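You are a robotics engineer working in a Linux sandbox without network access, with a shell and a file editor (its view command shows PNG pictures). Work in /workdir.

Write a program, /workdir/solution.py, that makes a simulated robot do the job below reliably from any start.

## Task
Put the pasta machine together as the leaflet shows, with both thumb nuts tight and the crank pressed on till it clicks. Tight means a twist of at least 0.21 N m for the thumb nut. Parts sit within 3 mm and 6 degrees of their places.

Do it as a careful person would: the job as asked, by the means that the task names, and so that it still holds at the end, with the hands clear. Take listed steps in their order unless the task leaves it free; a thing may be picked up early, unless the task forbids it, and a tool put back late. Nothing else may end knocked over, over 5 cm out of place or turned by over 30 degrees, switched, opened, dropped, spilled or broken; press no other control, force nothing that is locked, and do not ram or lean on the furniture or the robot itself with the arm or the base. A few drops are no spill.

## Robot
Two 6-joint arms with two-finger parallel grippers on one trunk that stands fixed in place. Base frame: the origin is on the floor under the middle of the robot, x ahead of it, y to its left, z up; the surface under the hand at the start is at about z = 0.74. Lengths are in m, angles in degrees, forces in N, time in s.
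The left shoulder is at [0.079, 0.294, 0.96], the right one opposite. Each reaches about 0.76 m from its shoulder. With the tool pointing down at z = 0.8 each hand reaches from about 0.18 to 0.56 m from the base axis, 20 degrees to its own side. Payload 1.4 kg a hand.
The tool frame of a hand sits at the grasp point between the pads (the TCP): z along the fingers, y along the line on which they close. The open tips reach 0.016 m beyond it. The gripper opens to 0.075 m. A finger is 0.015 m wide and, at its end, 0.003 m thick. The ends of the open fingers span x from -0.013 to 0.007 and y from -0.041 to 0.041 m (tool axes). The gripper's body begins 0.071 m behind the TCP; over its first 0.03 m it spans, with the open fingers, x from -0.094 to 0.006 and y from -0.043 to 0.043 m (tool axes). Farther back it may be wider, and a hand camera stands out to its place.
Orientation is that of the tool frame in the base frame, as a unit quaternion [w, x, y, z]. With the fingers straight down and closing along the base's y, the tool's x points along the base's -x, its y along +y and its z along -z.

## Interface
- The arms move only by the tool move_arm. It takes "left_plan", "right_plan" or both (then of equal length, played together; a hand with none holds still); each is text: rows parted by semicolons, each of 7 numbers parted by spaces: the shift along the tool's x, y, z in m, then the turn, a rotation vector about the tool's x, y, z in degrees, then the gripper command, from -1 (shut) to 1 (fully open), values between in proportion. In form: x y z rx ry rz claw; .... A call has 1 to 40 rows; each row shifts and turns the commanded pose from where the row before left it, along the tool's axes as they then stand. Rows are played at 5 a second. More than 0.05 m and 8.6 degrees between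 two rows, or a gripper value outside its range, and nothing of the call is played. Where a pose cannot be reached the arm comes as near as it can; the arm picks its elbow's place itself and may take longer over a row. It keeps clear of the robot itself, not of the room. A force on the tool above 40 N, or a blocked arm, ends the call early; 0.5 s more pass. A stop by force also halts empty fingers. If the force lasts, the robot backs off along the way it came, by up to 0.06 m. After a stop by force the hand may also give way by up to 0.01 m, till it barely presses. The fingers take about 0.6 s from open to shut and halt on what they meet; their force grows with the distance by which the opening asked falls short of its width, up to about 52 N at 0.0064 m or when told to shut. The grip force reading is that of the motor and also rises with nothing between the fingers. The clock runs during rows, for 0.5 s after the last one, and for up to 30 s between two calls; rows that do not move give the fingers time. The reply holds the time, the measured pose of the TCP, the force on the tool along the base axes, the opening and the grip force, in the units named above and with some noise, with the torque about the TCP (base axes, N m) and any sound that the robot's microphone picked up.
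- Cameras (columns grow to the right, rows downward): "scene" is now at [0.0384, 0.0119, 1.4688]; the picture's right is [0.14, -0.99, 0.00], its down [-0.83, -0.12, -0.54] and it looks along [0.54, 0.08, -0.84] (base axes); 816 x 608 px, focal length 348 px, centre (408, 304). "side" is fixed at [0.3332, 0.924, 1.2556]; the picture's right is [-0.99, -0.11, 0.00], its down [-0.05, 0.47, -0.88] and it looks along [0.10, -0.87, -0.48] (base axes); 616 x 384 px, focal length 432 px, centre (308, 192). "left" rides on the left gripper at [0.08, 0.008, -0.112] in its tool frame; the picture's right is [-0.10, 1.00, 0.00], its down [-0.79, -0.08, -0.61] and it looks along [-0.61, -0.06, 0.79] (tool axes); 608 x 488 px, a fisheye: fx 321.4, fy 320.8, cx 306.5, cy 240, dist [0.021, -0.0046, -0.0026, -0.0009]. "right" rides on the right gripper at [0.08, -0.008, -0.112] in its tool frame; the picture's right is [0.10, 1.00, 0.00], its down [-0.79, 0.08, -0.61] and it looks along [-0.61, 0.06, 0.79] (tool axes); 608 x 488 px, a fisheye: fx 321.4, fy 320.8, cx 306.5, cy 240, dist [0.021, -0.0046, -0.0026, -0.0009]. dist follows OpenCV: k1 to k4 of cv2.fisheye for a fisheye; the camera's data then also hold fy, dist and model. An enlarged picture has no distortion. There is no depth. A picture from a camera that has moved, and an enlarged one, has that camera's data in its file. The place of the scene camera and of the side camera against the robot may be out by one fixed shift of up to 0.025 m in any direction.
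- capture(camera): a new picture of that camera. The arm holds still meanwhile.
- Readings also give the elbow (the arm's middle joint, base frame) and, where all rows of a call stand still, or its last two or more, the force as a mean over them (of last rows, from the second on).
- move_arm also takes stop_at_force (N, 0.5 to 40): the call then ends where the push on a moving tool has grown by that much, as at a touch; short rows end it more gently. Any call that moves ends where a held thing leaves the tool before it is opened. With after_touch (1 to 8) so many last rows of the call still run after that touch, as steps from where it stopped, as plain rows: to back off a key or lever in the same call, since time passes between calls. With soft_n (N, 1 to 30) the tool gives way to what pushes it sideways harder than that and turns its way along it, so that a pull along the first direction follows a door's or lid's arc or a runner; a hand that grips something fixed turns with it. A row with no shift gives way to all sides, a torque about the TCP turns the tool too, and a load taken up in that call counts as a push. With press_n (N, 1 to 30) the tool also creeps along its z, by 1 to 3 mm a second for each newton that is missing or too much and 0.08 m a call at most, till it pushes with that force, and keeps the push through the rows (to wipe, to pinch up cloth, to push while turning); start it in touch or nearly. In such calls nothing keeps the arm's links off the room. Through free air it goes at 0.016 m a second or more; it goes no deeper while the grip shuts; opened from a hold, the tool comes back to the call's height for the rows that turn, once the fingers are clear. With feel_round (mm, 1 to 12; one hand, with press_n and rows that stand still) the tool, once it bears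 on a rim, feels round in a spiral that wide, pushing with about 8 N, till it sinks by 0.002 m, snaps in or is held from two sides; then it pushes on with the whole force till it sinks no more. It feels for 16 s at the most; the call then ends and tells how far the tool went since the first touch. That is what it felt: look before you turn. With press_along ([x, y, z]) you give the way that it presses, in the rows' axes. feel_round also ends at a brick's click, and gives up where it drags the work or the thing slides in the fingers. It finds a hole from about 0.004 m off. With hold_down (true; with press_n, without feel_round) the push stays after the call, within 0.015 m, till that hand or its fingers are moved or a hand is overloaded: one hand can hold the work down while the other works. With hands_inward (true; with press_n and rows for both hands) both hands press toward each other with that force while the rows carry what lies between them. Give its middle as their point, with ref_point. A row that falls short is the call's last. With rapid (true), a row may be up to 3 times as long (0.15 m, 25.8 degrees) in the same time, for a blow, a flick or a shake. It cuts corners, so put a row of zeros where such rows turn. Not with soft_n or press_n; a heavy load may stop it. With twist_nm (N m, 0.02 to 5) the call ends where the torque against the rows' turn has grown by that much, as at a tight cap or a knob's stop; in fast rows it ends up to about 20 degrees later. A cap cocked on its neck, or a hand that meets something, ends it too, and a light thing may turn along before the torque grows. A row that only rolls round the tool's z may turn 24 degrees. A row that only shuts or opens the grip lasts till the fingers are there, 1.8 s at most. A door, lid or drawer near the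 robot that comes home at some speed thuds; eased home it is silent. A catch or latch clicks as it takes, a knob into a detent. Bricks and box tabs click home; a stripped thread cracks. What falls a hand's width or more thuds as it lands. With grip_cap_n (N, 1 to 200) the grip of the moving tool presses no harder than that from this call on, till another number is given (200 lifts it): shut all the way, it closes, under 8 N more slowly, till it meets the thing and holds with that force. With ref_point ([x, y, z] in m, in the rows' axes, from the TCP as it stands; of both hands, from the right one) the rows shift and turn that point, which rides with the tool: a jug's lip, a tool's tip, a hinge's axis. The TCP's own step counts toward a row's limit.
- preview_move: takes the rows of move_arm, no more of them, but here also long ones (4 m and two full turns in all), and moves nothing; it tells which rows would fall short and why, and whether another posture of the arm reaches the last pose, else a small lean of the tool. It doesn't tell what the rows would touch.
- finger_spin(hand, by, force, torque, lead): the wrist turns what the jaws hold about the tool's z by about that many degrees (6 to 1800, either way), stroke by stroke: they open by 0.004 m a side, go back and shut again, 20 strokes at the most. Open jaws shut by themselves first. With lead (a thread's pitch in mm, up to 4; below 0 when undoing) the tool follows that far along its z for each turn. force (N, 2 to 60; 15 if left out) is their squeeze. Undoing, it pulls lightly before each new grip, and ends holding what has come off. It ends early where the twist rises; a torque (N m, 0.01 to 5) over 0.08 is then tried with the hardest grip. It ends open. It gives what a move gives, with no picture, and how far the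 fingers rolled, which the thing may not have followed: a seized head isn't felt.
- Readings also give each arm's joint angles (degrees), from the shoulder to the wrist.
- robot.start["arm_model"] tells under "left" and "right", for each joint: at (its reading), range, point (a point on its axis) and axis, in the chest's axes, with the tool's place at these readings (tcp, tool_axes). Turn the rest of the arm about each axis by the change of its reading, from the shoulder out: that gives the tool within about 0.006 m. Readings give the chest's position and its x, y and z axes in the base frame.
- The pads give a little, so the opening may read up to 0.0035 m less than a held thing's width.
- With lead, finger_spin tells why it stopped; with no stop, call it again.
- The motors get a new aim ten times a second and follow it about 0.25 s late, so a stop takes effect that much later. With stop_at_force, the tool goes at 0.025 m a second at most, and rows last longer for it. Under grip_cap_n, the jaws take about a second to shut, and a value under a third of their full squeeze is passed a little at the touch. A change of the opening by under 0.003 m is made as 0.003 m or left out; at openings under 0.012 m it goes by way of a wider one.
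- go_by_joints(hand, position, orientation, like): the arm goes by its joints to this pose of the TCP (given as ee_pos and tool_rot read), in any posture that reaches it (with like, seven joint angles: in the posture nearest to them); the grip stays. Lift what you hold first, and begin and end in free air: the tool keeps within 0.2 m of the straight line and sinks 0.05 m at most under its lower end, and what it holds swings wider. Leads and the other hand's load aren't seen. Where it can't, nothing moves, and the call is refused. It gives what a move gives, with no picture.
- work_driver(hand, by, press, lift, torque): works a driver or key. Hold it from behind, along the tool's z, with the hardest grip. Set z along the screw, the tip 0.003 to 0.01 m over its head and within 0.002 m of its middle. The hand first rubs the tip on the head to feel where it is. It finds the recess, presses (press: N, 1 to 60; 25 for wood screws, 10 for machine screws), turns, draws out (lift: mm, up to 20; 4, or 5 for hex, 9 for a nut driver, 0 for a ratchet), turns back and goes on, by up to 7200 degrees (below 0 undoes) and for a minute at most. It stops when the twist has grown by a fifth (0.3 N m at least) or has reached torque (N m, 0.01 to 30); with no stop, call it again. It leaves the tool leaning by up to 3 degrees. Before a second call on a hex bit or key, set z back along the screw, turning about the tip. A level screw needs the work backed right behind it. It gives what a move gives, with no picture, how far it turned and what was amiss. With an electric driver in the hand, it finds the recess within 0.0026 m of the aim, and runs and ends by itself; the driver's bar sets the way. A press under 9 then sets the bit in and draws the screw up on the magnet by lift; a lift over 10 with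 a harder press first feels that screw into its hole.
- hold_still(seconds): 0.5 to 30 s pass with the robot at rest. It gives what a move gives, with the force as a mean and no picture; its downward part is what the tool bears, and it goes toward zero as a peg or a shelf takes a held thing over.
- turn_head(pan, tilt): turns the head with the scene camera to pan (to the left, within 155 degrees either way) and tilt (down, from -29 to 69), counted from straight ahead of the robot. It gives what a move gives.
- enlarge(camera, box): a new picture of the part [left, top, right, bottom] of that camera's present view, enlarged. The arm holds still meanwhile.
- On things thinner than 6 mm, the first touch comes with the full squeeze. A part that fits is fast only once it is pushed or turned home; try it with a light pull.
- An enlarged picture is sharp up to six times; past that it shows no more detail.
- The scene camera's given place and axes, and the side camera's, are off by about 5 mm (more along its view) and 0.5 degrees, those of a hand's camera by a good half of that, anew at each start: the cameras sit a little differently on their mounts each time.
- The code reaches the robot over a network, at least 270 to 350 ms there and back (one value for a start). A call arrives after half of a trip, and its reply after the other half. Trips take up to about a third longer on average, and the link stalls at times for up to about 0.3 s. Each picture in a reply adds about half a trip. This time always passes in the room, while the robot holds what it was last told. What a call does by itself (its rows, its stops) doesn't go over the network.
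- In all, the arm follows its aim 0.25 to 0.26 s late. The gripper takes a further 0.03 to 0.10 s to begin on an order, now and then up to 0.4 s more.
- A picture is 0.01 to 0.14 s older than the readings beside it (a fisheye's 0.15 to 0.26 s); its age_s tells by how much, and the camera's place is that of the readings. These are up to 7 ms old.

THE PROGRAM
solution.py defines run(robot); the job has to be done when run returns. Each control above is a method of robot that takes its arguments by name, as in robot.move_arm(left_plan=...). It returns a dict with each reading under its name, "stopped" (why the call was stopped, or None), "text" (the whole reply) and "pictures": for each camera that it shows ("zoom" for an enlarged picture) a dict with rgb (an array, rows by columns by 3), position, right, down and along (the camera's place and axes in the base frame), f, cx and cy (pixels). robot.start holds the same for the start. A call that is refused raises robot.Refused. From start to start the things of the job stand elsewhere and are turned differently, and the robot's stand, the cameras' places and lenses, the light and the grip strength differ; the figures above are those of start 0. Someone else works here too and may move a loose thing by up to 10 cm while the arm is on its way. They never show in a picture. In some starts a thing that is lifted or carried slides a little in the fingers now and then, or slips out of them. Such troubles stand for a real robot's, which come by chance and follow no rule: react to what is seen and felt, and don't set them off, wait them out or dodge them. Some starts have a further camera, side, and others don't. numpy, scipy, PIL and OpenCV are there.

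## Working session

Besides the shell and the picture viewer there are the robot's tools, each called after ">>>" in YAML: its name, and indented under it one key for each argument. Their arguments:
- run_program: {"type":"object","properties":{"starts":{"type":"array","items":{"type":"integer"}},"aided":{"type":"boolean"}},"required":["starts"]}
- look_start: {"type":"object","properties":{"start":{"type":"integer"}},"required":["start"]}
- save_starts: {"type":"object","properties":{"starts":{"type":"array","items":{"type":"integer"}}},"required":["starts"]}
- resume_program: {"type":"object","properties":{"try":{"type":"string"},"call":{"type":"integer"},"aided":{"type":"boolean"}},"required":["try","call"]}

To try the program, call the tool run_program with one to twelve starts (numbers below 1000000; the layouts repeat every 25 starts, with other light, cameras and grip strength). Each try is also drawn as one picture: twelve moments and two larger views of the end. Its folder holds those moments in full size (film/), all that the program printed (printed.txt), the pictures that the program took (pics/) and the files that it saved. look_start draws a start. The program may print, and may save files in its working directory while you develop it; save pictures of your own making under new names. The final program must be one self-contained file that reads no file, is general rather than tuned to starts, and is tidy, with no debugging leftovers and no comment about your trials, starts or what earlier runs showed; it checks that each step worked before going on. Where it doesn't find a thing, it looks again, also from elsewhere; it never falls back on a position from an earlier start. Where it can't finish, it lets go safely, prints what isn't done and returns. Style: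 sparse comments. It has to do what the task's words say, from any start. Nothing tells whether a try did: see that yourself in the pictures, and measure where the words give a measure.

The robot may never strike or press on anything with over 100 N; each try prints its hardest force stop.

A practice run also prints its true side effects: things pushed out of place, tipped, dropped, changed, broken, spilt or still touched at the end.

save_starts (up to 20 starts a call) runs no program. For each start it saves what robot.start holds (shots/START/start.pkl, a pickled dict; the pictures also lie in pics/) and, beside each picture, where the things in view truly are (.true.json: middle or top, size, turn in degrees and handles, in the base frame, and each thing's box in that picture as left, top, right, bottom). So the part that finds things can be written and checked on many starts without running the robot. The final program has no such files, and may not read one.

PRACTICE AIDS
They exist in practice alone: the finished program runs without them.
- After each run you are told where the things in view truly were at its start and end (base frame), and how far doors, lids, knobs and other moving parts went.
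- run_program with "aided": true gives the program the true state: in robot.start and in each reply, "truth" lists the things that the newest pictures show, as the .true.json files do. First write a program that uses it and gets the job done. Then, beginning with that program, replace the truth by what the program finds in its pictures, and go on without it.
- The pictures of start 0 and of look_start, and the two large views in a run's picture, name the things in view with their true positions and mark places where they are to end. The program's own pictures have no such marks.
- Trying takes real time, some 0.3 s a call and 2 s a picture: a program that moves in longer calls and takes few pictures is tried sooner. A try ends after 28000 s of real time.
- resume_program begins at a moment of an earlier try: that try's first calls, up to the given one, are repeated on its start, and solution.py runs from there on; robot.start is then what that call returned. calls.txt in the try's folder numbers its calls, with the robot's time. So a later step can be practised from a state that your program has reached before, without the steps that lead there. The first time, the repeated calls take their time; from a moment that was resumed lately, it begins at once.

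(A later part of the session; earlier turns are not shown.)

```bash
cd /workdir; cat src/30_kin.py src/35_hand.py src/40_arm.py
```

```text
# ---------------------------------------------------------------- arm geometry

def spin(k, angles):
    """Rotations about axis k, one for each angle (degrees), as poses."""
    c, s = np.cos(np.radians(angles)), np.sin(np.radians(angles))
    i, j = (k + 1) % 3, (k + 2) % 3
    M = np.zeros(np.shape(angles) + (4, 4))
    M[..., k, k] = M[..., 3, 3] = 1
    M[..., i, i], M[..., j, j], M[..., j, i], M[..., i, j] = c, c, s, -s
    return M


class Linkage:
    """Six joints in degrees: swing, shoulder, elbow, wrist pitch, wrist yaw and roll."""

    SHOULDER, UPPER, FORE, WRIST, TCP = 0.02, 0.264, (0.245, 0.06), 0.074, (0.044, 0, 0.1663)
    AXES = (2, 1, 1, 1, 2, 0)
    LISTED = [0, 1, 3, 4, 5, 6]
    STIFFNESS = np.radians([80, 80, 80, 10, 10, 10])

    def __init__(self, start, name):
        model, side = start["arm_model"][name], 1 if name == "right" else -1
        self.base = np.r_[model["point"][0][:2], model["point"][1][2]] + np.round(start["chest position"], 3)
        self.signs, self.zeros = np.array([side, 1, 1, 1, -side, side]), np.array([0, 0, 90, 0, 90, 0])
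        self.low, self.high = np.sort([self.from_listed(ends) for ends in np.array(model["range"]).T], axis=0)
        self.links = [shift(self.base), shift(self.SHOULDER, 0, 0), shift(0, 0, self.UPPER),
                      shift(self.FORE[0], 0, self.FORE[1]), shift(self.WRIST, 0, 0), np.eye(4)]
        self.tool = turn(Y, 90) @ shift(self.TCP)

    def from_listed(self, angles):
        return (np.asarray(angles)[self.LISTED] - self.zeros) * self.signs

    def chain(self, q):
        frames = [np.eye(4)]
        for i, (link, k) in enumerate(zip(self.links, self.AXES)):
            frames.append(frames[-1] @ link @ spin(k, q[..., i]))
        return frames[1:]

    def forward(self, q):
        return self.chain(q)[-1] @ self.tool

    def deflection(self, q, force, point):
        """How far the joints' commands must lead for the hand to exert a force at a point (tool axes)."""
        frames = self.chain(q)
        place = (frames[-1] @ self.tool @ np.r_[point, 1])[..., :3]
        torques = [(M[..., :3, k] * np.cross(place - M[..., :3, 3], force)).sum(-1) for M, k in zip(frames, self.AXES)]
        return np.stack(torques, -1) / self.STIFFNESS

    def inverse(self, T):
        """Joint angles for tool poses, and how many degrees they keep from the joints' ends."""
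        wrist = T[..., :3, 3] - T[..., :3, :3] @ self.TCP - self.base
        swung = np.degrees(np.arctan2(wrist[..., 1], wrist[..., 0]))
        R = spin(2, -swung)[..., :3, :3] @ T[..., :3, :3]
        y, z = R[..., 1], R[..., 2]
        pitch = np.arctan2(-z[..., 2], z[..., 0])
        out = np.hypot(wrist[..., 0], wrist[..., 1]) - self.SHOULDER - self.WRIST * np.cos(pitch)
        up = wrist[..., 2] + self.WRIST * np.sin(pitch)
        span, fore = np.hypot(out, up), np.hypot(*self.FORE)
        cosine = (self.UPPER ** 2 + span ** 2 - fore ** 2) / (2 * self.UPPER * span)
        shoulder = np.arctan2(out, up) - np.arccos(np.clip(cosine, -1, 1))
        slope = (np.arctan2(self.UPPER * np.cos(shoulder) - up, out - self.UPPER * np.sin(shoulder))
                 + np.arctan2(self.FORE[1], self.FORE[0]))
        top = np.stack([np.sin(pitch), 0 * pitch, np.cos(pitch)], -1)
        roll = np.arctan2((y * top).sum(-1), (y * np.cross(top, z)).sum(-1))
        angles = [shoulder, slope - shoulder, pitch - slope, np.arcsin(np.clip(z[..., 1], -1, 1)), roll]
        q = wrap(np.stack([swung, *np.degrees(angles)], -1))
        return q, np.where(cosine < 1, self.margin(q), -90)

    def margin(self, q):
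        stretch = (q[..., 2] + 66) / 2
        return np.minimum(np.minimum(q - self.low, self.high - q).min(-1), stretch)
# ---------------------------------------------------------------- the hand's shape

FINGER_SECTIONS = ((16, -7, 3), (-10, -29, 7), (-40, -58, 17), (-55, -94, 22), (-72, -94, 22))
PALM = [Box((-94, 7), (-43, 43), (-101, -69), HAND), Rod(2, (-44, 0), (-140, -101), 33, HAND),
        Box((-85, -3), (-42, 42), (-205, -135), HAND)]
CAMERA = [Box((70, 110), (-24, 24), (-137, -96), HAND), Box((-15, 75), (-8, 8), (-130, -110), HAND)]
LINKS = [Shape([Rod(2, (0, 0), (-100, 25), 42, OTHER)]),
         Shape([Box((-25, 25), (-32, 32), (-20, 180), OTHER), Box((-32, 32), (-44, 44), (180, 295), OTHER)]),
         Shape([Box((-25, 90), (-44, 44), (0, 85), OTHER), Box((90, 275), (-32, 32), (35, 85), OTHER)]),
         Shape([Box((-25, 105), (-38, 38), (-30, 65), OTHER)])]
FULL_GAP, TIP = 75 * MM, 16 * MM * Z


def finger(inner, side=1, extra=0):
    rings = [((back - extra, 6.5 + extra), sorted([side * (inner - extra / 2), side * (inner + thick + extra)]),
              z + extra * (z > 0)) for z, back, thick in FINGER_SECTIONS]
    return [Taper(a, b, HAND) for a, b in zip(rings, rings[1:])]


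def hand_shape(opening):
    """The hand as it hides things from its camera, a little larger than life."""
    return Shape(PALM + [solid for side in SIDES for solid in finger(opening / MM / 2, side, 2)])


class Field:
    """Distances from some solids, tabulated."""

    def __init__(self, solids, grain, reach):
        shape = Shape(solids)
        self.lo, self.grain = shape.lo - reach, grain
        grid = np.stack(np.meshgrid(*map(np.arange, self.lo, shape.hi + reach, [grain] * 3), indexing="ij"), -1)
        self.table = np.float32([shape.distance(layer.reshape(-1, 3)).reshape(layer.shape[:2]) for layer in grid])

    def __call__(self, *coordinates):
        index = [np.clip((c - lo) / self.grain + 0.5, 0, n - 1).astype(np.int32)
                 for c, lo, n in zip(coordinates, self.lo.tolist(), self.table.shape)]
        return self.table[tuple(index)]


FINGER_FIELD, BODY_FIELD = Field(finger(0), MM, 30 * MM), Field(PALM + CAMERA, 3 * MM, 40 * MM)


def in_tool(tools, points):
    tools, points = np.float32(tools), np.float32(points)
    return tools[:, :3, :3].transpose(0, 2, 1) @ (points.T[None] - tools[:, :3, 3:])


def clearance(tools, narrow, wide, points):
    """How near the points come to the hand at each tool pose, with its opening between narrow and wide."""
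    room = np.full(len(tools), 0.03)
    narrow, wide = (np.broadcast_to(np.float32(v) / 2, len(tools))[:, None] for v in (narrow, wide))
    for i in range(0, len(tools) if len(points) else 0, 40):
        part = slice(i, i + 40)
        x, y, z = in_tool(tools[part], points).transpose(1, 0, 2)
        out = np.abs(y) - np.clip(np.abs(y), narrow[part], wide[part])
        room[part] = np.minimum(FINGER_FIELD(x, out, z).min(1), BODY_FIELD(x, y, z).min(1) - 3 * MM)
    return room


def extremes(tools, wide):
    """The hand's outermost points at each tool pose; the first eight are the finger tips'."""
    tips = np.array([(x, s * y, z, s) for z, back, thick in (FINGER_SECTIONS[0], FINGER_SECTIONS[3])
                     for x in (back, 6.5) for y in (0, thick) for s in SIDES])
    rest = np.vstack([Shape([solid]).corners for solid in (PALM[0], PALM[2], CAMERA[0])])
    local = np.vstack([tips[:, :3] * MM, rest]) + np.multiply.outer(
        np.broadcast_to(wide, len(tools)) / 2, np.outer(np.r_[tips[:, 3], np.zeros(len(rest))], Y))
    return local @ tools[:, :3, :3].transpose(0, 2, 1) + tools[:, None, :3, 3]
# ---------------------------------------------------------------- moving and looking

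class Trouble(Exception):
    """A move or a check has failed; the step may be tried again."""


class Link:
    def __init__(self, robot):
        self.robot, self.reading, self.clicks = robot, dict(robot.start), 0

    def call(self, control, **arguments):
        try:
            reply = getattr(self.robot, control)(**arguments)
        except self.robot.Refused as refusal:
            raise Trouble(f"{control} was refused: {refusal}") from refusal
        self.clicks += any(sound in str(reply.get("heard")) for sound in ("snap", "click"))
        self.reading.update({key: value for key, value in reply.items() if key != "pictures"})
        return reply

    def picture(self, camera, box=None):
        if box is None:
            return self.call("capture", camera=camera)["pictures"][camera]
        return self.call("enlarge", camera=camera, box=[int(v) for v in box])["pictures"]["zoom"]


class Arm(Linkage):
    """An arm with its calibration: a shift of the base, joint offsets, and the camera's seat on the hand."""

    SPREAD = np.r_[[0.012] * 3, [1.5] * 3, [4] * 3, [0.0025] * 3, [0.006] * 3]
    PLAY, STICK = 0.15, 0.2

    def __init__(self, link, name):
        super().__init__(link.robot.start, name)
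        self.link, self.name = link, name
        self.errors, self.calibrated = np.zeros(15), False
        self.read = self.reading()
        self.command, self.sag, self.way, self.slack = self.read.copy(), np.zeros(6), np.zeros(6), 0.0
        self.lens = View(link.robot.start["pictures"][name])
        self.mount = inv(self.forward(self.read)) @ self.lens.pose
        self.white, self.claw, self.load = np.float32([120, 125, 120]), 1.0, None

    def value(self, key):
        return np.array(self.link.reading[f"{self.name}_{key}"])

    def reading(self):
        """The joint angles, sharpened by the tool's pose, which is read more finely."""
        q = self.from_listed(self.value("joint angles"))
        T = pose(Rotation.from_quat(np.roll(self.value("tool_rot"), -1)).as_matrix(), self.value("ee_pos"))
        back, weights = inv(self.forward(q)), np.repeat([1e4, 1e3], 3)
        J = np.array([untwist(back @ A) * weights / 0.01 for A in self.forward(q + 0.01 * np.eye(6))]).T
        return q + np.linalg.solve(J.T @ J + np.eye(6) / 0.04 ** 2, J.T @ (untwist(back @ T) * weights))

    def update(self):
        before, self.read = self.read, self.reading()
        self.slack = float(np.clip(self.slack - (self.read - before)[0], -self.PLAY, self.PLAY))

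    @property
    def q(self):
        return self.read + self.slack * np.eye(6)[0]

    @property
    def opening(self):
        return float(self.value("finger_gap"))

    def tool_at(self, q, errors=None):
        errors = self.errors if errors is None else errors
        return shift(errors[:3]) @ self.forward(q + errors[3:9])

    def camera_at(self, q, errors=None):
        errors = self.errors if errors is None else errors
        return self.tool_at(q, errors) @ self.mount @ twist(errors[9:])

    @property
    def pose(self):
        return self.tool_at(self.q)

    def bodies(self, q=None):
        q = self.q if q is None else q
        return [*zip(LINKS, self.chain(q)), (Shape(hand_shape(self.opening).solids + CAMERA), self.tool_at(q))]

    def solve(self, T):
        q, margin = self.inverse(shift(-self.errors[:3]) @ T)
        q = q - self.errors[3:9]
        return q, np.where(margin > -90, self.margin(q), -90)

    def rows(self, commands):
        rows, last = [], self.command
        for q in commands:
            for n in itertools.count(1):
                poses = self.forward(np.linspace(last, q, n + 1))
                steps = np.array([untwist(inv(A) @ B) for A, B in zip(poses, poses[1:])])
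                steps[:, 3:] = np.degrees(steps[:, 3:])
                if np.all(np.linalg.norm(steps.reshape(-1, 2, 3), axis=2) < (0.045, 8.3)):
                    break
            rows += [" ".join(f"{v:.6f}" for v in (*step, self.claw)) for step in steps]
            last = q
        return rows

    def play(self, commands, **options):
        """Plays commanded joint angles, and tells why that was cut short, if it was."""
        rows = self.rows(commands)
        self.command = np.array(commands[-1])
        for first in range(0, len(rows), 40):
            reply = self.link.call("move_arm", **{f"{self.name}_plan": "; ".join(rows[first:first + 40])}, **options)
            self.update()
            track(self)  #dev
            stopped = reply["stopped"] or next((key for key in reply if "out of reach" in key), None)
            if stopped:
                self.command, self.way = self.read + self.sag + self.bearing(self.read), np.zeros(6)
                return stopped
        return None

    def follow(self, path, forces=None, **options):
        """Takes the joints along a path, leading each by its sag, its friction, and the forces to exert on the way."""
        commands, last = [], self.q
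        for q, exerted in zip(path, forces or itertools.repeat(())):
            self.way = np.where(np.abs(q - last) > 0.06, np.sign(q - last), self.way)
            commands.append(q + self.sag + self.lead() + self.bearing(q, exerted))
            last = q
        return self.play(commands, **options)

    def bearing(self, q, forces=()):
        if self.load:
            kind = self.load.part.kind
            forces = [*forces, (WEIGHTS[kind.name] * Z, apply(self.load.pose, kind.shape.middle))]
        return sum(self.deflection(q, force, point) for force, point in forces)

    def lead(self):
        return self.way * (self.STICK + self.PLAY * np.eye(6)[0])

    def twist(self):
        """The torque about the roll joint, by how far it trails its command."""
        return float(((self.command - self.read - self.sag - self.lead()) * self.STIFFNESS)[5])

    def joints(self, poses):
        q, margin = self.solve(np.asarray(poses))
        if np.min(margin) < 0.5:
            raise Trouble(f"out of the {self.name} arm's reach")
        return q

    def straight(self, T, step=0.02, start=None):
        """Joint angles along the straight way to a pose."""
        start = self.pose if start is None else start
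        distance, degrees = gap(start, T)
        n = int(max(distance / step, degrees / 7)) + 1
        return self.joints([blend(start, T, (i + 1) / n) for i in range(n)])

    def run(self, path, within=2 * MM, tries=3):
        """Follows a path through free air and corrects the end by the readings."""
        goal = path[-1]
        for _ in range(tries):
            stopped = self.follow(path)
            if stopped:
                raise Trouble(f"the {self.name} arm was stopped: {stopped}")
            miss = goal - self.q
            self.sag = self.sag + np.clip(miss, -3, 3) * np.where(np.abs(miss) > 0.3, 1, 0.7)
            distance, degrees = gap(self.pose, self.tool_at(goal))
            if distance < within and degrees < 0.6 + 300 * within:
                return
            path = [goal]

    def go(self, T, within=2 * MM, step=0.02, tries=3):
        self.run(self.straight(T, step), within, tries)

    def bear(self, q, force, rows=2):
        """Pushes with the finger tips from a posture."""
        return self.follow([q] * rows, [[(force, TIP)]] * rows)

    def touch(self, T, direction, beyond, step=0.004):
        """Moves to a pose at which something should be met, and aims a little beyond it."""
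        return self.follow(self.straight(shift(direction * beyond) @ T, step))

    def set_opening(self, opening):
        self.claw = float(np.clip(2 * opening / FULL_GAP - 1, -1, 1))

    def grip(self, opening, **options):
        self.set_opening(opening)
        self.play([self.command], **options)

    def look(self, points=None):
        """A picture from the hand, enlarged round some points, and the hand as it stands in it."""
        box = None
        if points is not None:
            pixels = self.lens.placed(self.camera_at(self.q)).pixels(points)
            size = np.array(self.lens.image.shape[1::-1])
            middle = np.clip((pixels.min(0) + pixels.max(0)) / 2, 70, size - 70)
            half = np.clip(np.ptp(pixels, axis=0) / 2 + 8, 55, 190)
            box = [*np.maximum(middle - half, 0), *np.minimum(middle + half, size)]
        picture = self.link.picture(self.name, box)
        self.update()
        return View(picture, self.white, True).placed(self.camera_at(self.q)), (hand_shape(self.opening), self.pose)

    def calibrate(self, sights, shape, F):
        """Fits the errors to sights of a shape at pose F: joint angles with its pose as the camera saw it."""
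        def residuals(scaled):
            rows = [scaled]
            for q, seen in sights:
                M = self.camera_at(q, scaled * self.SPREAD) @ seen
                rows += [(apply(M, shape.middle) - apply(F, shape.middle)) / (0.8 * MM), logm(M @ inv(F)) / 0.003]
            return np.concatenate(rows)

        best = least_squares(residuals, self.errors / self.SPREAD, loss="soft_l1", f_scale=2.5)
        self.errors = best.x * self.SPREAD
        return best.fun[15:].reshape(-1, 6)
```

```bash
cd /workdir; cat src/50_scene.py src/60_grips.py
```

```text
# ---------------------------------------------------------------- what is where

PARTS = {"guard": 1, "grooved roller": 2, "feed table": 1, "keeper": 2, "drive roller": 1, "smooth roller": 1,
         "block": 4, "gear": 4, "crank": 1, "nut": 2}
FRAME, STAND = SHAPES["frame"], (SHAPES["stand"], np.eye(4))


class Part:
    """A part at a pose; once it is fitted, seat is its pose in the frame."""

    def __init__(self, kind, M, merit=1.0):
        self.kind, self.pose, self.merit, self.seat = kind, M, merit, None

    @property
    def body(self):
        return self.kind.shape, self.pose

    @property
    def middle(self):
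        return apply(self.pose, self.kind.shape.middle)


def circle(centre, radius):
    return centre[:2] + radius * spin(2, np.arange(0, 360, 15))[:, :2, 0]


def within(ring, points):
    """Whether points lie in a convex polygon that runs anticlockwise."""
    inward = (np.roll(ring, -1, 0) - ring) @ [[0, 1], [-1, 0]]
    return np.all(points[..., :2] @ inward.T > (ring * inward).sum(1), axis=-1)


def levelled(M):
    return pose(turn(Z, heading(M[:3, 0])), (*M[:2, 3], TABLE_Z))


def stitch(link, points, zoom=4):
    """One sharp picture from the head of all that lies between some points, made of enlarged tiles."""
    picture = link.picture("scene")
    size, pixels = np.array(picture["rgb"].shape[1::-1]), View(picture).pixels(points)
    low, high = np.maximum(pixels.min(0), 0).astype(int), np.minimum(pixels.max(0), size).astype(int)
    image = cv2.resize(picture["rgb"][low[1]:high[1], low[0]:high[0]], None, fx=zoom, fy=zoom)
    whole = {"rgb": image, "f": zoom * picture["f"], "cx": zoom * (picture["cx"] - low[0]),
             "cy": zoom * (picture["cy"] - low[1]), **{k: picture[k] for k in ("position", "right", "down", "along")}}
    base, cuts = image.copy(), [np.linspace(a, b, int(np.ceil((b - a) * 3.6 / n)) + 1) for a, b, n in zip(low, high, size)]
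    for (left, right), (top, bottom) in itertools.product(*(zip(c, c[1:]) for c in cuts)):
        tile = link.picture("scene", np.clip([left - 1, top - 1, right + 1, bottom + 1], 0, np.tile(size, 2)))
        k = whole["f"] / tile["f"]
        A = np.c_[k * np.eye(2), [whole[c] - 0.5 - k * (tile[c] - 0.5) for c in ("cx", "cy")]]
        under = cv2.warpAffine(base, A, tile["rgb"].shape[1::-1], flags=cv2.WARP_INVERSE_MAP, borderMode=cv2.BORDER_REPLICATE)
        gain = np.median(((under[::4, ::4] + 1.0) / (tile["rgb"][::4, ::4] + 1.0)).reshape(-1, 3), 0)
        cv2.warpAffine(np.uint8(np.clip(tile["rgb"] * gain, 0, 255)), A, image.shape[1::-1], image,
                       cv2.INTER_LINEAR, cv2.BORDER_TRANSPARENT)
    return whole


class Scene:
    def __init__(self):
        self.frame, self.eye, self.white, self.bench, self.region = [None] * 5
        self.mats, self.fixtures, self.parts, self.phantoms, self.failures = [], [STAND], [], [], []
        self.cloth, self.bare, self.cradles = np.zeros((0, 3)), None, []

    def floor(self, xy, inset=0.0):
        xy = np.asarray(xy)[..., :2]
        on = [np.all(np.abs((xy - M[:2, 3]) @ M[:2, :2]) < SHAPES["mat"].hi[:2] - inset, axis=-1) for M in self.mats]
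        return np.where(np.any(on, axis=0), MAT_Z, TABLE_Z)

    def settled(self, kind, M, eye):
        """A pose moved along the line of sight until the part rests on what lies under it."""
        skin, ray = apply(M, kind.shape.skin()), apply(M, kind.shape.middle) - eye
        height = (skin[:, 2] - self.floor(skin, 4 * MM)).min()
        height -= kind.lift * (height > kind.lift / 2)
        return shift(ray * 0.75 * height / -ray[2]) @ M if -7 * MM < height < 4 * MM else M

    def set_frame(self, F):
        self.frame = levelled(F)
        for part in self.fitted():
            part.pose = self.frame @ part.seat

    def fitted(self):
        return [part for part in self.parts if part.seat is not None]

    def machine(self, F, without=None):
        """The frame with the parts that sit squarely in it as one shape, and the other fitted parts as bodies."""
        parts = [part for part in self.fitted() if part is not without]
        square = [part for part in parts if part.kind.name not in ("gear", "nut", "crank")]
        solids = [Moved(solid, part.seat[:3, 3]) for part in square for solid in part.kind.shape.solids]
        return Shape(FRAME.solids + solids), [(part.kind.shape, F @ part.seat) for part in parts if part not in square]

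    def loose(self, kind=None):
        return [part for part in self.parts if part.seat is None and kind in (None, part.kind)]

    def bodies(self, *without):
        frame = [] if self.frame is None else [(FRAME, self.frame)]
        return [*frame, *self.fixtures, *(part.body for part in self.parts if part not in without)]

    def points(self, centre, *without, near=0.075, far=0.27):
        """Points on everything round a place: dense near it, sparse farther off."""
        return gather(self.bodies(*without), centre, near, far, self.cloth)

    def shunned(self, tools):
        """The cost of tool poses for being like ones that have failed."""
        costs = np.zeros(len(tools))
        for T in self.failures:
            apart = np.linalg.norm((tools - T)[:, :3] * [1, 1, 1, 25], axis=(1, 2))
            costs += 4 * (1 - ramp(apart, 0.2, 0.9))
        return costs

    def find_bench(self, picture):
        """Finds the frame, the leaflet and the mats in a picture from the head."""
        view = View(picture)
        centre = view.on_plane(view.centre, MAT_Z)[0, :2]
        view.white = self.white = mat_colour(view, centre, [STAND])
        frames = search(view, KINDS["frame"], 1, circle(centre, 0.6), lambda xy: TABLE_Z, [STAND], 2)
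        if not frames or frames[0][0] < 0.25:
            return False
        self.frame, self.fixtures = levelled(frames[0][1]), [STAND]
        leaflets = search(view, KINDS["leaflet"], 1, circle(2 * centre, 0.7), lambda xy: TABLE_Z, self.bodies(), 2)
        self.fixtures += [(SHAPES["leaflet"], M) for merit, M in leaflets[:1] if merit > 0.4]
        mats = find_mats(view, self.frame[:2, 3], self.bodies())
        self.mats = sorted((M for _, M in mats), key=lambda M: heading(M[:3, 3]))
        self.bench = turn(Z, heading(self.mats[1][:3, 3] - self.mats[0][:3, 3]) - 90)
        self.region = self.outline((0.06, 0.15), 0.15)
        return min(score for score, _ in mats) > 0.55

    def outline(self, before, beyond):
        """The rectangle round both mats, widened on its near and right sides and on the other two."""
        corners = np.vstack([apply(inv(self.bench) @ M, SHAPES["mat"].corners) for M in self.mats])[:, :2]
        (x0, y0), (x1, y1) = corners.min(0) - before, corners.max(0) + beyond
        return np.array([(x0, y0), (x1, y0), (x1, y1), (x0, y1)]) @ self.bench[:2, :2].T

    def level(self, view):
        """Sets the head camera right by the frame, which stands flat on the table."""
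        found = refine(view, FRAME, self.frame, (15, 15, 15, 1, 1, 2), self.fixtures, 0.02, 4 * MM).pose
        self.frame = levelled(found)
        self.eye = self.frame @ inv(found) @ view.pose
        right = view.placed(self.eye)

        def carried(shape, M, blur):
            M = pose(M, right.on_plane(view.pixels(M[:3, 3]), TABLE_Z)[0])
            return fit(right, shape, M, (4, 4, 0.3, 0.2, 0.2, 1), [STAND, (FRAME, self.frame)], blur).pose

        self.mats = [levelled(carried(SHAPES["mat"], M, 3 * MM)) for M in self.mats]
        self.fixtures[1:] = [(shape, carried(shape, M, 5 * MM)) for shape, M in self.fixtures[1:]]

    def read(self, view, arms):
        """Finds the frame and the loose parts anew in a sharp picture from the head."""
        if self.eye is None:
            self.level(view)
        view, self.parts = view.placed(self.eye), self.fitted()
        self.sight_frame(view)
        for name, count in PARTS.items():
            self.collect(view, KINDS[name], count - sum(part.kind.name == name for part in self.parts), self.region, arms)
        self.map_table(view, arms)
        self.cradles = self.cradles or [(part.kind, part.pose) for part in self.parts if part.kind.lift]
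        show_survey(self, view)  #dev

    def sight_frame(self, view):
        machine, others = self.machine(self.frame)
        found = refine(view, machine, self.frame, (20, 20, 0.5, 0.2, 0.2, 8), self.fixtures + others, 0.03, 4 * MM)
        if found.support < 0.35:
            frames = search(view, KINDS["frame"], 1, self.region, lambda xy: TABLE_Z, self.fixtures, 1)
            found = found._replace(pose=frames[0][1]) if frames and frames[0][0] > 0.2 else found
        self.set_frame(found.pose)

    def collect(self, view, kind, count, region, others, least=0.17):
        if count <= 0:
            return []
        known = [*self.bodies(), *others]
        parts = [Part(kind, M, merit) for merit, M in search(view, kind, count, region, self.floor, known) if merit > least]
        parts = [part for part in parts if not any(
            kind is other and norm(part.middle - place) < 0.012 for other, place in self.phantoms)][:count]
        self.parts += parts
        return parts

    def map_table(self, view, arms):
        """Notes where the cloth lies, and where the table is bare and level."""
        grain, small = 2 * MM, view.halved(2)
        points, colours, seen = plan_view(small, self.region.mean(0), 0.7, grain, self.bodies() + arms)
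        inside = [within(ring, points) for ring in (self.outline((0, 0.35), 0.3), self.outline((-0.005, 0.04), 0.04))]
        logs = np.log(colours / view.white + 0.1)
        blue = (seen & inside[0] & (logs[..., 2] - logs[..., 0] > 0.4))[::4, ::4]
        self.cloth = np.vstack([points[::4, ::4][blue] + height * Z for height in (0.005, 0.025)])
        busy = np.abs(cv2.GaussianBlur(logs, (0, 0), 0.8) - cv2.GaussianBlur(logs, (0, 0), 4)).max(2) > 0.13
        step = cv2.morphologyEx(np.float32(self.floor(points)), cv2.MORPH_GRADIENT, np.ones((3, 3))) > MM
        self.bare = (seen & inside[1] & ~busy & ~step, points[0, 0, :2], grain)

    def bare_room(self, without, avoid):
        """A function that tells how far points lie inside the bare stretches of the table."""
        bare, origin, grain = self.bare

        def cells(xy):
            return tuple(np.clip((xy[..., :2] - origin) / grain + 0.5, 0, len(bare) - 1).astype(int).T[::-1])

        bare = np.uint8(bare)
        bare[cells(gather([body for body in self.bodies(without) if body is not STAND], self.frame[:3, 3], 0, 1))] = 0
        margin = apply(self.frame, Box((-150, 150), (-115, 115), (0, 1), RED).skin(3 * MM))
        bare[cells(margin)] = 0
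        for place in avoid:
            cv2.circle(bare, [int(v) for v in cells(place)[::-1]], int(0.12 / grain), 0, -1)
        room = cv2.distanceTransform(bare, cv2.DIST_L2, 5) * grain
        return lambda xy: room[cells(xy)].T


def gather(bodies, centre, near, far, extra=np.zeros((0, 3))):
    found = [extra[np.linalg.norm(extra - centre, axis=1) < far]]
    for shape, M in bodies:
        distance = shape.bound.distance(apply(inv(M), [centre]))[0]
        for spacing, low, high in ((3 * MM, 0, near), (10 * MM, near, far)):
            if distance < high:
                points = apply(M, shape.skin(spacing * (1 + (shape.size > 0.4))))
                distances = np.linalg.norm(points - centre, axis=1)
                found.append(points[(distances >= low) & (distances < high) & (points[:, 2] > TABLE_Z + MM)])
    return np.vstack(found)
# ---------------------------------------------------------------- ways to hold a part, and its seats

TAKE_GAP, FREE_GAP = 10 * MM, 6 * MM


def grips_at(point, closing, width, leans, depths, cost=0.0, both=False, aside=0):
    """Tool poses round a point (mm) that come from above, leaning about the line on which they close."""
    for y, lean, (depth, extra) in itertools.product((closing, -closing)[:1 + both], leans, depths.items()):
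        z = turn(y, lean)[:3, :3] @ -Z
        R = np.c_[np.cross(y, z), y, z]
        yield pose(R, (np.array(point) - R @ (aside, 0, depth)) * MM), width * MM, cost + extra


def grip_options(name):
    leans, round_leans = range(-45, 46, 15), range(0, 360, 15)
    if "roller" in name:
        return [grips_at((s, 0, 0), Y, 30.4, leans, {6: 0, 11: 0.4}, (s / 20) ** 2, name == "drive roller")
                for s in range(-32, 33, 8)]
    if name == "gear":
        return [grips_at((0, 0, 0), Y, 31, range(-90, 91, 15), {11: 0, 8: 0.3}, aside=aside, cost=cost)
                for aside, cost in ((2, 0), (-1, 0.5))]
    if name == "block":
        depths = {9: 0, 12: 0.2, 14: 0.8}
        return [grips_at((0, 0, 6), Y, 22, round_leans, depths), grips_at((0, 0, 5), X, 19, round_leans, depths, 0.5)]
    if name == "keeper":
        return [grips_at((0, s, 4), X, 27, leans, {11: 0, 13: 0.5}, abs(s) / 30) for s in range(-36, 37, 12)]
    if name == "nut":
        return [grips_at((0, 0, 10.8), Y, 27, round_leans, {10: 0, 13: 0.5})]
    if name == "feed table":
        return [grips_at((s, 0, 6), Y, 48.2, leans, {10: 0, 13: 0.5}, abs(s) / 30) for s in range(-40, 41, 20)]
    if name == "guard":
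        return [grips_at((9, 0, 133), closing, width, range(-60, 61, 15), {8: 0, 11: 0.5}, both=True)
                for closing, width in ((Y, 13.4), (X, 17))]
    return [((turn(X, side, np.array([0, 0, -THROW * MM])) @ G, width, cost)
             for side in (-90, 90) for G, width, cost in grips_at((s, 0, -THROW), Y, 21.4, leans, {8: 0}, abs(s - 42) / 10, True))
            for s in (36, 42, 48)]


class Grips:
    """All grips of a kind, as tool poses in the part's axes."""

    def __init__(self, kind):
        tools, widths, costs = map(np.array, zip(*itertools.chain(*grip_options(kind.name))))
        free = clearance(tools, widths + 3 * MM, widths + TAKE_GAP, kind.shape.skin(2 * MM)) > 0.5 * MM
        self.tools, self.widths, self.costs = tools[free], widths[free], costs[free]


GRIPS = {name: Grips(KINDS[name]) for name in PARTS}


class Seat:
    """A place in the frame. The part comes from the direction way, first can touch at the distance entry,
    and at the distance stop goes on only by turning or pressing."""

    def __init__(self, name, label, place, way, entry, stop=0.0):
        self.kind, self.label, self.pose = KINDS[name], label, shift(np.array(place) * MM)
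        self.way, self.entry, self.stop = way, entry * MM, stop * MM
        self.part, self.fast = None, False
        self.turns = spin(0, np.arange(0, 360, 15)) if name == "crank" else self.kind.turns

    def back(self, distance):
        return shift(self.way * distance) @ self.pose


def leaflet_steps():
    """The seats in the leaflet's order; within a step the order is free."""
    slots, plates = list(zip(("front", "back"), SLOTS)), list(zip(("gear side", "crank side"), PLATES))
    steps = []
    for level, z, names in (("lower", LOW_AXLE, ("grooved roller", "drive roller")),
                            ("upper", HIGH_AXLE, ("grooved roller", "smooth roller"))):
        steps.append([Seat(name, f"{level} {slot} roller", (15, y, z), Z, PLATE_TOP + 15.2 - z)
                      for name, (slot, y) in zip(names, slots)])
        steps.append([Seat("gear", f"{level} {slot} gear", (-64.7, y, z), -X, 18) for slot, y in slots])
    return steps + [
        [Seat("block", f"{slot} {side} block", (x, y, 134), Z, 15) for side, x in plates for slot, y in slots],
        [Seat("keeper", f"{side} keeper", (x, MID_Y, 146), Z, 20) for side, x in plates],
        [Seat("nut", f"{side} nut", (x, MID_Y, 155.6), Z, 10, 6) for side, x in plates],
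        [Seat("feed table", "feed table", (15, 78, 82), Z, 10), Seat("guard", "guard", (-91.8, MID_Y, 12), Z, 12.8)],
        [Seat("crank", "crank", (99, SLOTS[1], LOW_AXLE), X, 19.5, 7.5)]]
```

```bash
cd /workdir; cat src/65_plan.py src/67_stand.py
```

```text
# ---------------------------------------------------------------- choosing grips

RELAY, STAND_OFF, LIFT = 8.0, 0.06, 0.035


def lean_of(tools):
    return np.degrees(np.arccos(np.clip(-tools[..., 2, 2], -1, 1)))


def reach_costs(arm, tools, away):
    """The cost of tool poses for an arm, which also has to back off from them along the tool and by away."""
    margins = arm.solve(tools)[1]
    for moved in (lambda T: T @ shift(-0.7 * STAND_OFF * Z), lambda T: shift(away) @ T):
        ok = margins > 2
        margins[ok] = np.minimum(margins[ok], arm.solve(moved(tools[ok]))[1])
    return np.where(margins > 2, 4 * (1 - ramp(margins, 2, 16)) ** 2, np.inf)


def room_costs(room, least):
    return np.where(room > least, 2.5 * (1 - ramp(room, least, least + 5 * MM)) ** 2, np.inf)


class Options:
    """Ways to hold a part at one pose: tool poses, each with its grip's number and a cost."""

    def __init__(self, kind, M, turns, askew=False):
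        self.grips, variants, extras = GRIPS[kind.name], [], []
        square = M @ turns[:, None] @ self.grips.tools @ shift(0.01 * Z)
        for tilt, yaw in itertools.product((0, -10, 10), (0, -12, 12, -24, 24)) if askew else [(0, 0)]:
            tools = square @ turn(X, tilt)
            tools[..., :3, :3] = turn(Z, yaw)[:3, :3] @ tools[..., :3, :3]
            variants.append(tools @ shift(-0.01 * Z))
            extras.append((tilt / 7) ** 2 + (yaw / 10) ** 2)
        tools = np.array(variants)
        variant, turned, index = np.indices(tools.shape[:3])
        costs = self.grips.costs[index] + (lean_of(tools) / 40) ** 2 + np.array(extras)[variant]
        keep = lean_of(tools) < 63
        self.tools, self.index, self.costs, self.parts = tools[keep], index[keep], costs[keep], (M @ turns)[turned[keep]]

    @property
    def widths(self):
        return self.grips.widths[self.index]

    def add(self, costs):
        self.costs = self.costs + costs
        return self.only(np.isfinite(self.costs))

    def only(self, keep):
        self.tools, self.index, self.costs, self.parts = (a[keep] for a in (self.tools, self.index, self.costs, self.parts))
        return self

    def over(self, floor, shape):
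        """Raises the fingers clear of a floor, and keeps the ways in which both still bite on the part."""
        points = extremes(self.tools, self.widths + TAKE_GAP)
        heights = points[..., 2] - floor(points)
        rise = np.maximum(2.5 * MM - heights[:, :8].min(1), 0)
        self.tools[:, 2, 3] += rise
        pads = np.array([(0, side, z * MM, 1) for side in SIDES for z in (13.5, 10, 6)])[None].repeat(len(rise), 0)
        pads[..., 1] *= self.widths[:, None] / 2 - 3 * MM
        pads = pads @ (np.linalg.inv(self.parts) @ self.tools).transpose(0, 2, 1)
        bite = shape.distance(pads[..., :3].reshape(-1, 3)).reshape(-1, 2, 3).min(2).max(1) < 0.3 * MM
        costs = (rise / (2.5 * MM)) ** 2 + room_costs(heights[:, 8:].min(1), 6 * MM)
        return self.add(np.where(bite & (rise < 6 * MM), costs, np.inf))

    def moved(self, M):
        other = copy.copy(self)
        other.tools, other.parts = M @ self.tools, M @ self.parts
        return other

    def rate(self, arms, away):
        self.rated = np.array([self.costs + reach_costs(arm, self.tools, away) for arm in arms])
        self.holds = np.full((len(arms), len(self.grips.costs)), np.inf)
        for hold, rated in zip(self.holds, self.rated):
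            np.minimum.at(hold, self.index, rated)
        return self

    def best(self, hold):
        return int(np.argmin(np.where(self.index == hold[1], self.rated[hold[0]], np.inf)))


def table_options(scene, arms, kind, M, without, askew=False):
    """Ways to take a part that lies at M, or to lay it there."""
    options = Options(kind, M, kind.turns, askew).over(scene.floor, kind.shape)
    options.only(np.any([arm.solve(options.tools)[1] > 2 for arm in arms], 0))
    points = scene.points(apply(M, kind.shape.middle), without)
    options.add(room_costs(clearance(options.tools, options.widths, options.widths + TAKE_GAP, points), 1.5 * MM))
    return options.add(scene.shunned(options.tools)).rate(arms, LIFT * Z)


def points_round(bodies, place):
    """Points on bodies that are given in the frame's axes."""
    return gather([(shape, shift(TABLE_Z * Z) @ M) for shape, M in bodies], place + TABLE_Z * Z, 0.075, 0.27) - TABLE_Z * Z


def seat_options(seat, bodies):
    """Ways to hold a part in its seat among the bodies that are there already, all in the frame's axes."""
    options = Options(seat.kind, seat.pose, seat.turns).over(lambda points: 0, seat.kind.shape)
    options.only(np.abs(options.tools[:, 2, 1]) < 0.55)
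    if seat.kind.name == "nut":
        options.add((lean_of(options.tools) / 20) ** 2)
    room = clearance(options.tools, options.widths, options.widths + FREE_GAP, points_round(bodies, seat.pose[:3, 3]))
    return options.add(room_costs(room, 0.5 * MM))


class Pokes:
    """Tool poses, in the frame's axes, at which the shut finger tips push on a point (mm) with some force."""

    def __init__(self, points, force, bodies):
        self.force, way, self.tools = force, unit(force), np.zeros((0, 4, 4))
        turns = np.array([swing(Z, way) @ turn(Z, side) @ turn(Y, lean) @ turn(Z, roll) for lean in range(0, 46, 15)
                          for side in range(0, 360, 30 if lean else 360) for roll in range(0, 360, 30)])
        tips = TIP + np.clip(4 * way @ turns[:, :3, :3], -1, 1) * (6.5 * MM, 3 * MM, 0)
        for point in np.array(points) * MM:
            tools = shift(point) @ turns @ np.array([shift(-tip) for tip in tips])
            around = points_round(bodies, point)
            room = clearance(shift(-8 * MM * way) @ tools, 0, 0, around)
            free = (room > 6 * MM) & (extremes(tools, 0)[..., 2].min(1) > 0.02)
            self.tools = np.vstack([self.tools, tools[free]])

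    def costs(self, arm, frames, step=1):
        """The cost of each tool pose at each pose of the frame; the soft joints must not give too far."""
        tools = frames[:, None] @ self.tools[::step]
        costs = reach_costs(arm, tools, np.zeros(3))
        reached = np.isfinite(costs)
        q = arm.solve(tools[reached])[0]
        give = arm.deflection(q, (frames[:, :3, :3] @ self.force)[np.nonzero(reached)[0]], TIP)
        travel = np.linalg.norm((arm.forward(q + give) - arm.forward(q))[:, :3, 3], axis=1)
        strain = np.maximum(np.abs(give).max(1, initial=0) / 14, travel / 0.095)
        wrists = np.min([STAND[0].distance(M[:, :3, 3]) for M in arm.chain(q)[3:5]], 0)
        costs[reached] += 3 * strain ** 3 + 9 * (arm.margin(q + give) < 1) + room_costs(wrists, 0.06)
        return costs


class Depots:
    """Places to lay a part down on its way, to change the grip or the hand."""

    def __init__(self, scene, arms, part, avoid=()):
        kind, poses, holds, room = part.kind, [], [], scene.bare_room(part, avoid)
        grid = np.stack(np.meshgrid(*map(np.arange, scene.region.min(0), scene.region.max(0), [0.012] * 2)), -1).reshape(-1, 2)
        grid = grid[room(grid) > 0.016]
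        for R in kind.attitudes(15):
            M = lying(kind, R, (0, 0), -kind.lift)
            options = Options(kind, M, kind.turns).over(lambda points: 0, kind.shape).add(unsteady(kind, R))
            rooms = np.minimum(room(grid[:, None] + apply(M, kind.shape.skin(10 * MM))[:, :2]).min(1), 0.03)
            for _ in range(16 if len(options.costs) else 0):
                if rooms.max(initial=0) < 6 * MM:
                    break
                xy = grid[rooms.argmax()]
                place = shift(*xy, scene.floor(xy))
                poses.append(place @ M)
                holds.append(options.moved(place).rate(arms, LIFT * Z).holds + 0.01 / rooms.max())
                rooms[np.linalg.norm(grid - xy, axis=1) < 0.065] = 0
        self.scene, self.arms, self.part, self.checked = scene, arms, part, {}
        for other, M in scene.cradles:
            for N in (M, M @ turn(Z, 180)) if other.shape.girth == kind.shape.girth and not overlaps(
                    kind.shape, M, scene.bodies(part)) else ():
                self.checked[len(poses)] = table_options(scene, arms, kind, N, part)
                holds.append(self.checked[len(poses)].holds)
                poses.append(N)
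        self.poses, self.holds = poses, np.reshape(holds, (len(poses), len(arms), len(GRIPS[kind.name].costs)))

    def check(self, i):
        """Rates a place anew, with regard to the things round it."""
        options = self.checked[i] = table_options(self.scene, self.arms, self.part.kind, self.poses[i], self.part)
        self.holds[i] = np.maximum(self.holds[i], options.holds + unsteady(self.part.kind, self.poses[i]))

    def spread(self, holds):
        """The costs of holds after each further lay-down."""
        stages = [holds]
        for _ in range(3 if self.poses else 0):
            stages.append(((stages[-1] + self.holds).min((1, 2))[:, None, None] + self.holds).min(0) + RELAY)
        return np.array(stages)


def unsteady(kind, R):
    """What a way to lie costs because the part may roll off or topple."""
    if kind.round and angle(R[:3, :3] @ kind.axis, Z) % 179 > 1:
        return 12
    return 1.5 * (kind.name == "block" and R[2, 2] > 0.9)


Leg = namedtuple("Leg", "cost hold depot")


def first_leg(scene, arms, part, start, goal):
    """The cheapest way from the holds at the start to those at the goal: its first hold, and where that ends."""
    direct = start + goal
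    if direct.min() < RELAY + 3:
        return Leg(direct.min(), np.unravel_index(direct.argmin(), direct.shape), None)
    depots = Depots(scene, arms, part)
    while True:
        stages = depots.spread(goal)
        totals = stages + start
        count, *hold = np.unravel_index(totals.argmin(), totals.shape)
        chain, held = [], tuple(hold)
        for stage in stages[:count][::-1] if np.isfinite(totals.min()) else ():
            onward = depots.holds + stage
            chain.append(int(np.argmin(onward.min((1, 2)) + depots.holds[:, held[0], held[1]])))
            held = np.unravel_index(onward[chain[-1]].argmin(), stage.shape)
        unchecked = set(chain) - set(depots.checked)
        if not unchecked:
            return Leg(totals.min(), tuple(hold), depots.checked[chain[0]] if chain else None)
        for i in unchecked:
            depots.check(i)


def leg_aside(scene, arms, part, start, goal, avoid):
    """The cheapest way to lay a part down away from some places, if possible so that it can go on to its goal."""
    depots = Depots(scene, arms, part, avoid)
    while depots.poses:
        onward = np.minimum((depots.holds + depots.spread(goal).min(0)).min((1, 2)), 40)
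        totals = depots.holds + start + onward[:, None, None]
        i, *hold = np.unravel_index(totals.argmin(), totals.shape)
        if i in depots.checked or not np.isfinite(totals.min()):
            return Leg(totals.min(), tuple(hold), depots.checked.get(i))
        depots.check(i)
    return Leg(np.inf, None, None)
# ---------------------------------------------------------------- where the frame should stand

def rated_steps():
    """The leaflet's steps, each seat with the ways to hold its part when all parts before it are in."""
    steps, bodies = leaflet_steps(), [(FRAME, UPRIGHT)]
    for step in steps:
        for seat in step:
            seat.options = seat_options(seat, bodies + [(s.kind.shape, s.pose) for s in step if s is not seat])
        bodies += [(seat.kind.shape, seat.pose) for seat in step]
    return steps


MACHINE = [(FRAME, UPRIGHT), *((seat.kind.shape, seat.pose) for step in leaflet_steps() for seat in step)]
PRESSES = Pokes([(124.3, SLOTS[1], LOW_AXLE)], -32 * X, MACHINE)
BRACES = Pokes([(x, y, 156) for x in PLATES for y in SLOTS], -22 * Z, MACHINE)


def pressing_costs(arms, frames):
    """For each pose of the frame and each arm, the cost of pressing the crank on while the other arm holds it down."""
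    presses = np.array([PRESSES.costs(arm, frames, len(PRESSES.tools) // 70).min(1) for arm in arms])
    braces = np.array([BRACES.costs(arm, frames, len(BRACES.tools) // 40).min(1) for arm in arms])
    return np.minimum(presses, 60) + np.minimum(braces[::-1], 10)


def takings(scene, arms, part):
    return table_options(scene, arms, part.kind, part.pose, part, not part.kind.round)


def standing_costs(scene, arms, seats, poses):
    """How well each pose of the frame suits the seats that are still empty."""
    total, parts = pressing_costs(arms, poses).min(0), scene.loose()
    bare = copy.copy(scene)
    bare.frame = None
    for part in parts:
        local = np.einsum("nji,nj->ni", poses[:, :3, :3], part.middle - poses[:, :3, 3])
        tall = Box((-57, 87), (-78, 85), (-9, 170), RED).distance(local)
        total += 12 * (1 - ramp(tall, 0.04, 0.11)) ** 2
    for seat in seats:
        part, options = next((p for p in parts if p.kind is seat.kind), None), seat.options
        supply = np.full((len(arms), len(options.grips.costs)), RELAY + (15 if seat.kind.round else 3))
        if part:
            parts.remove(part)
            supply = np.minimum(supply, takings(bare, arms, part).holds)
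        best = np.full(len(poses), 100.0)
        for arm, offered in zip(arms, supply):
            costs = options.costs + offered[options.index]
            order = np.argsort(costs)
            unlike = np.unique(np.round(options.tools[order, :3, 0:3:2] * 4).reshape(-1, 6), axis=0, return_index=True)[1]
            few = order[np.sort(unlike)[:36]]
            tools = poses[:, None] @ shift(seat.way * seat.entry) @ options.tools[few]
            best = np.minimum(best, (costs[few] + reach_costs(arm, tools, 0.02 * Z)).min(1))
        total += best
    return total


class Slides:
    """A grid of poses for the frame on the table, and the cheapest way to slide it to each."""

    STEP, TURN, SIZE, HOME = 15 * MM, 15, (27, 17, 24), (20, 8, 0)
    HOLDS = np.array([G for x in PLATES for G, _, _ in grips_at((x, MID_Y, 113), X, 12, (0, -22, 22), {0: 0}, both=True)])

    def __init__(self, scene, arms):
        self.scene, self.arms = scene, arms
        cells = np.indices(self.SIZE).reshape(3, -1).T
        self.poses, n = self.pose_at(cells), len(cells)
        self.home = np.ravel_multi_index(self.HOME, self.SIZE)
        self.obstacles = self.outlines()
        self.room = self.room_at(self.poses)
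        free = np.flatnonzero(self.room > min(6 * MM, self.room[self.home] - 2 * MM))
        tight = 4 * (1 - ramp(self.room, 0, 0.022)) ** 2
        links = []
        for layer, (arm, G) in enumerate(itertools.product(arms, self.HOLDS), 1):
            costs = np.full(n, np.inf)
            costs[free] = reach_costs(arm, self.poses[free] @ G, LIFT * Z) / 8 + tight[free] + lean_of(G) / 300
            held = np.flatnonzero(np.isfinite(costs))
            links += [(held, layer * n + held, np.full(len(held), 2.0)), (layer * n + held, held, np.full(len(held), 0.01))]
            for move in np.vstack([np.eye(3), -np.eye(3)]).astype(int):
                onward = np.ravel_multi_index((cells[held] + move).T, self.SIZE, mode=("clip", "clip", "wrap"))
                ok = np.isfinite(costs[onward]) & (onward != held)
                links.append((layer * n + held[ok], layer * n + onward[ok], (0.06 + costs[onward[ok]]) * (1 + abs(move[2]))))
        sources, targets, costs = map(np.concatenate, zip(*links))
        graph = coo_matrix((costs, (sources, targets)), shape=[(layer + 1) * n] * 2).tocsr()
        costs, self.before = csgraph.dijkstra(graph, indices=self.home, return_predecessors=True)
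        self.costs, self.coarse = costs[:n], np.all((cells - self.HOME)[:, :2] % 2 == 0, axis=1)

    def pose_at(self, cells):
        steps = cells - np.array(self.HOME)
        poses = spin(2, steps[:, 2] * self.TURN) @ pose(self.scene.frame)
        poses[:, :3, 3] = self.scene.frame[:3, 3] + steps[:, :2] * self.STEP @ self.scene.bench[:3, :2].T
        return poses

    def outlines(self):
        scene, bench = self.scene, self.scene.bench
        near = min(apply(inv(bench) @ M, SHAPES["mat"].corners)[:, 0].min() for M in scene.mats) - 0.04
        edge = apply(bench, np.linspace((near, -1, 0), (near, 1, 0), 200))
        things = gather([*scene.fixtures, *(part.body for part in scene.loose())], scene.frame[:3, 3], 0, 0.55, scene.cloth)
        points = np.vstack([edge, things[things[:, 2] < TABLE_Z + 0.17],
                            *(apply(M, SHAPES["mat"].skin(10 * MM)) for M in scene.mats)])[:, :2]
        return points[np.unique(np.round(points / 0.008), axis=0, return_index=True)[1]]

    def room_at(self, poses):
        points = self.obstacles[np.all(np.abs(self.obstacles - poses[:, :2, 3].mean(0)) < 0.42, axis=1)]
        room = []
        for M in np.array_split(np.float32(poses), len(poses) // 200 + 1):
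            x, y = (M[:, :2, :2].transpose(0, 2, 1) @ (np.float32(points.T) - M[:, :2, 3:])).transpose(1, 0, 2)
            room.append(np.maximum(np.abs(x) - FRAME.hi[0], np.abs(y) - FRAME.hi[1]).min(1))
        return np.concatenate(room)

    def best(self, seats):
        cells = np.flatnonzero(np.isfinite(self.costs) & self.coarse)
        costs = standing_costs(self.scene, self.arms, seats, self.poses[cells]) + 0.6 * self.costs[cells]
        costs += 6 * (1 - ramp(self.room[cells], 0, 0.03))
        costs -= 4 * (cells == self.home)
        note("stand", costs[cells == self.home], costs.min(), self.costs[cells[costs.argmin()]], self.poses[cells[costs.argmin()]][:2, 3], heading(self.poses[cells[costs.argmin()]][:3, 0]))  #dev
        return cells[costs.argmin()]

    def legs(self, cell):
        """The way to a cell as pulls, each with an arm, its hold on the frame, and the frame's poses."""
        nodes, n = [cell], len(self.poses)
        while nodes[-1] != self.home:
            nodes.append(self.before[nodes[-1]])
        for layer, group in itertools.groupby(nodes[::-1], lambda node: node // n):
            if layer:
                arm, hold = divmod(layer - 1, len(self.HOLDS))
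                yield self.arms[arm], self.HOLDS[hold], self.poses[np.array(list(group)) % n]
```

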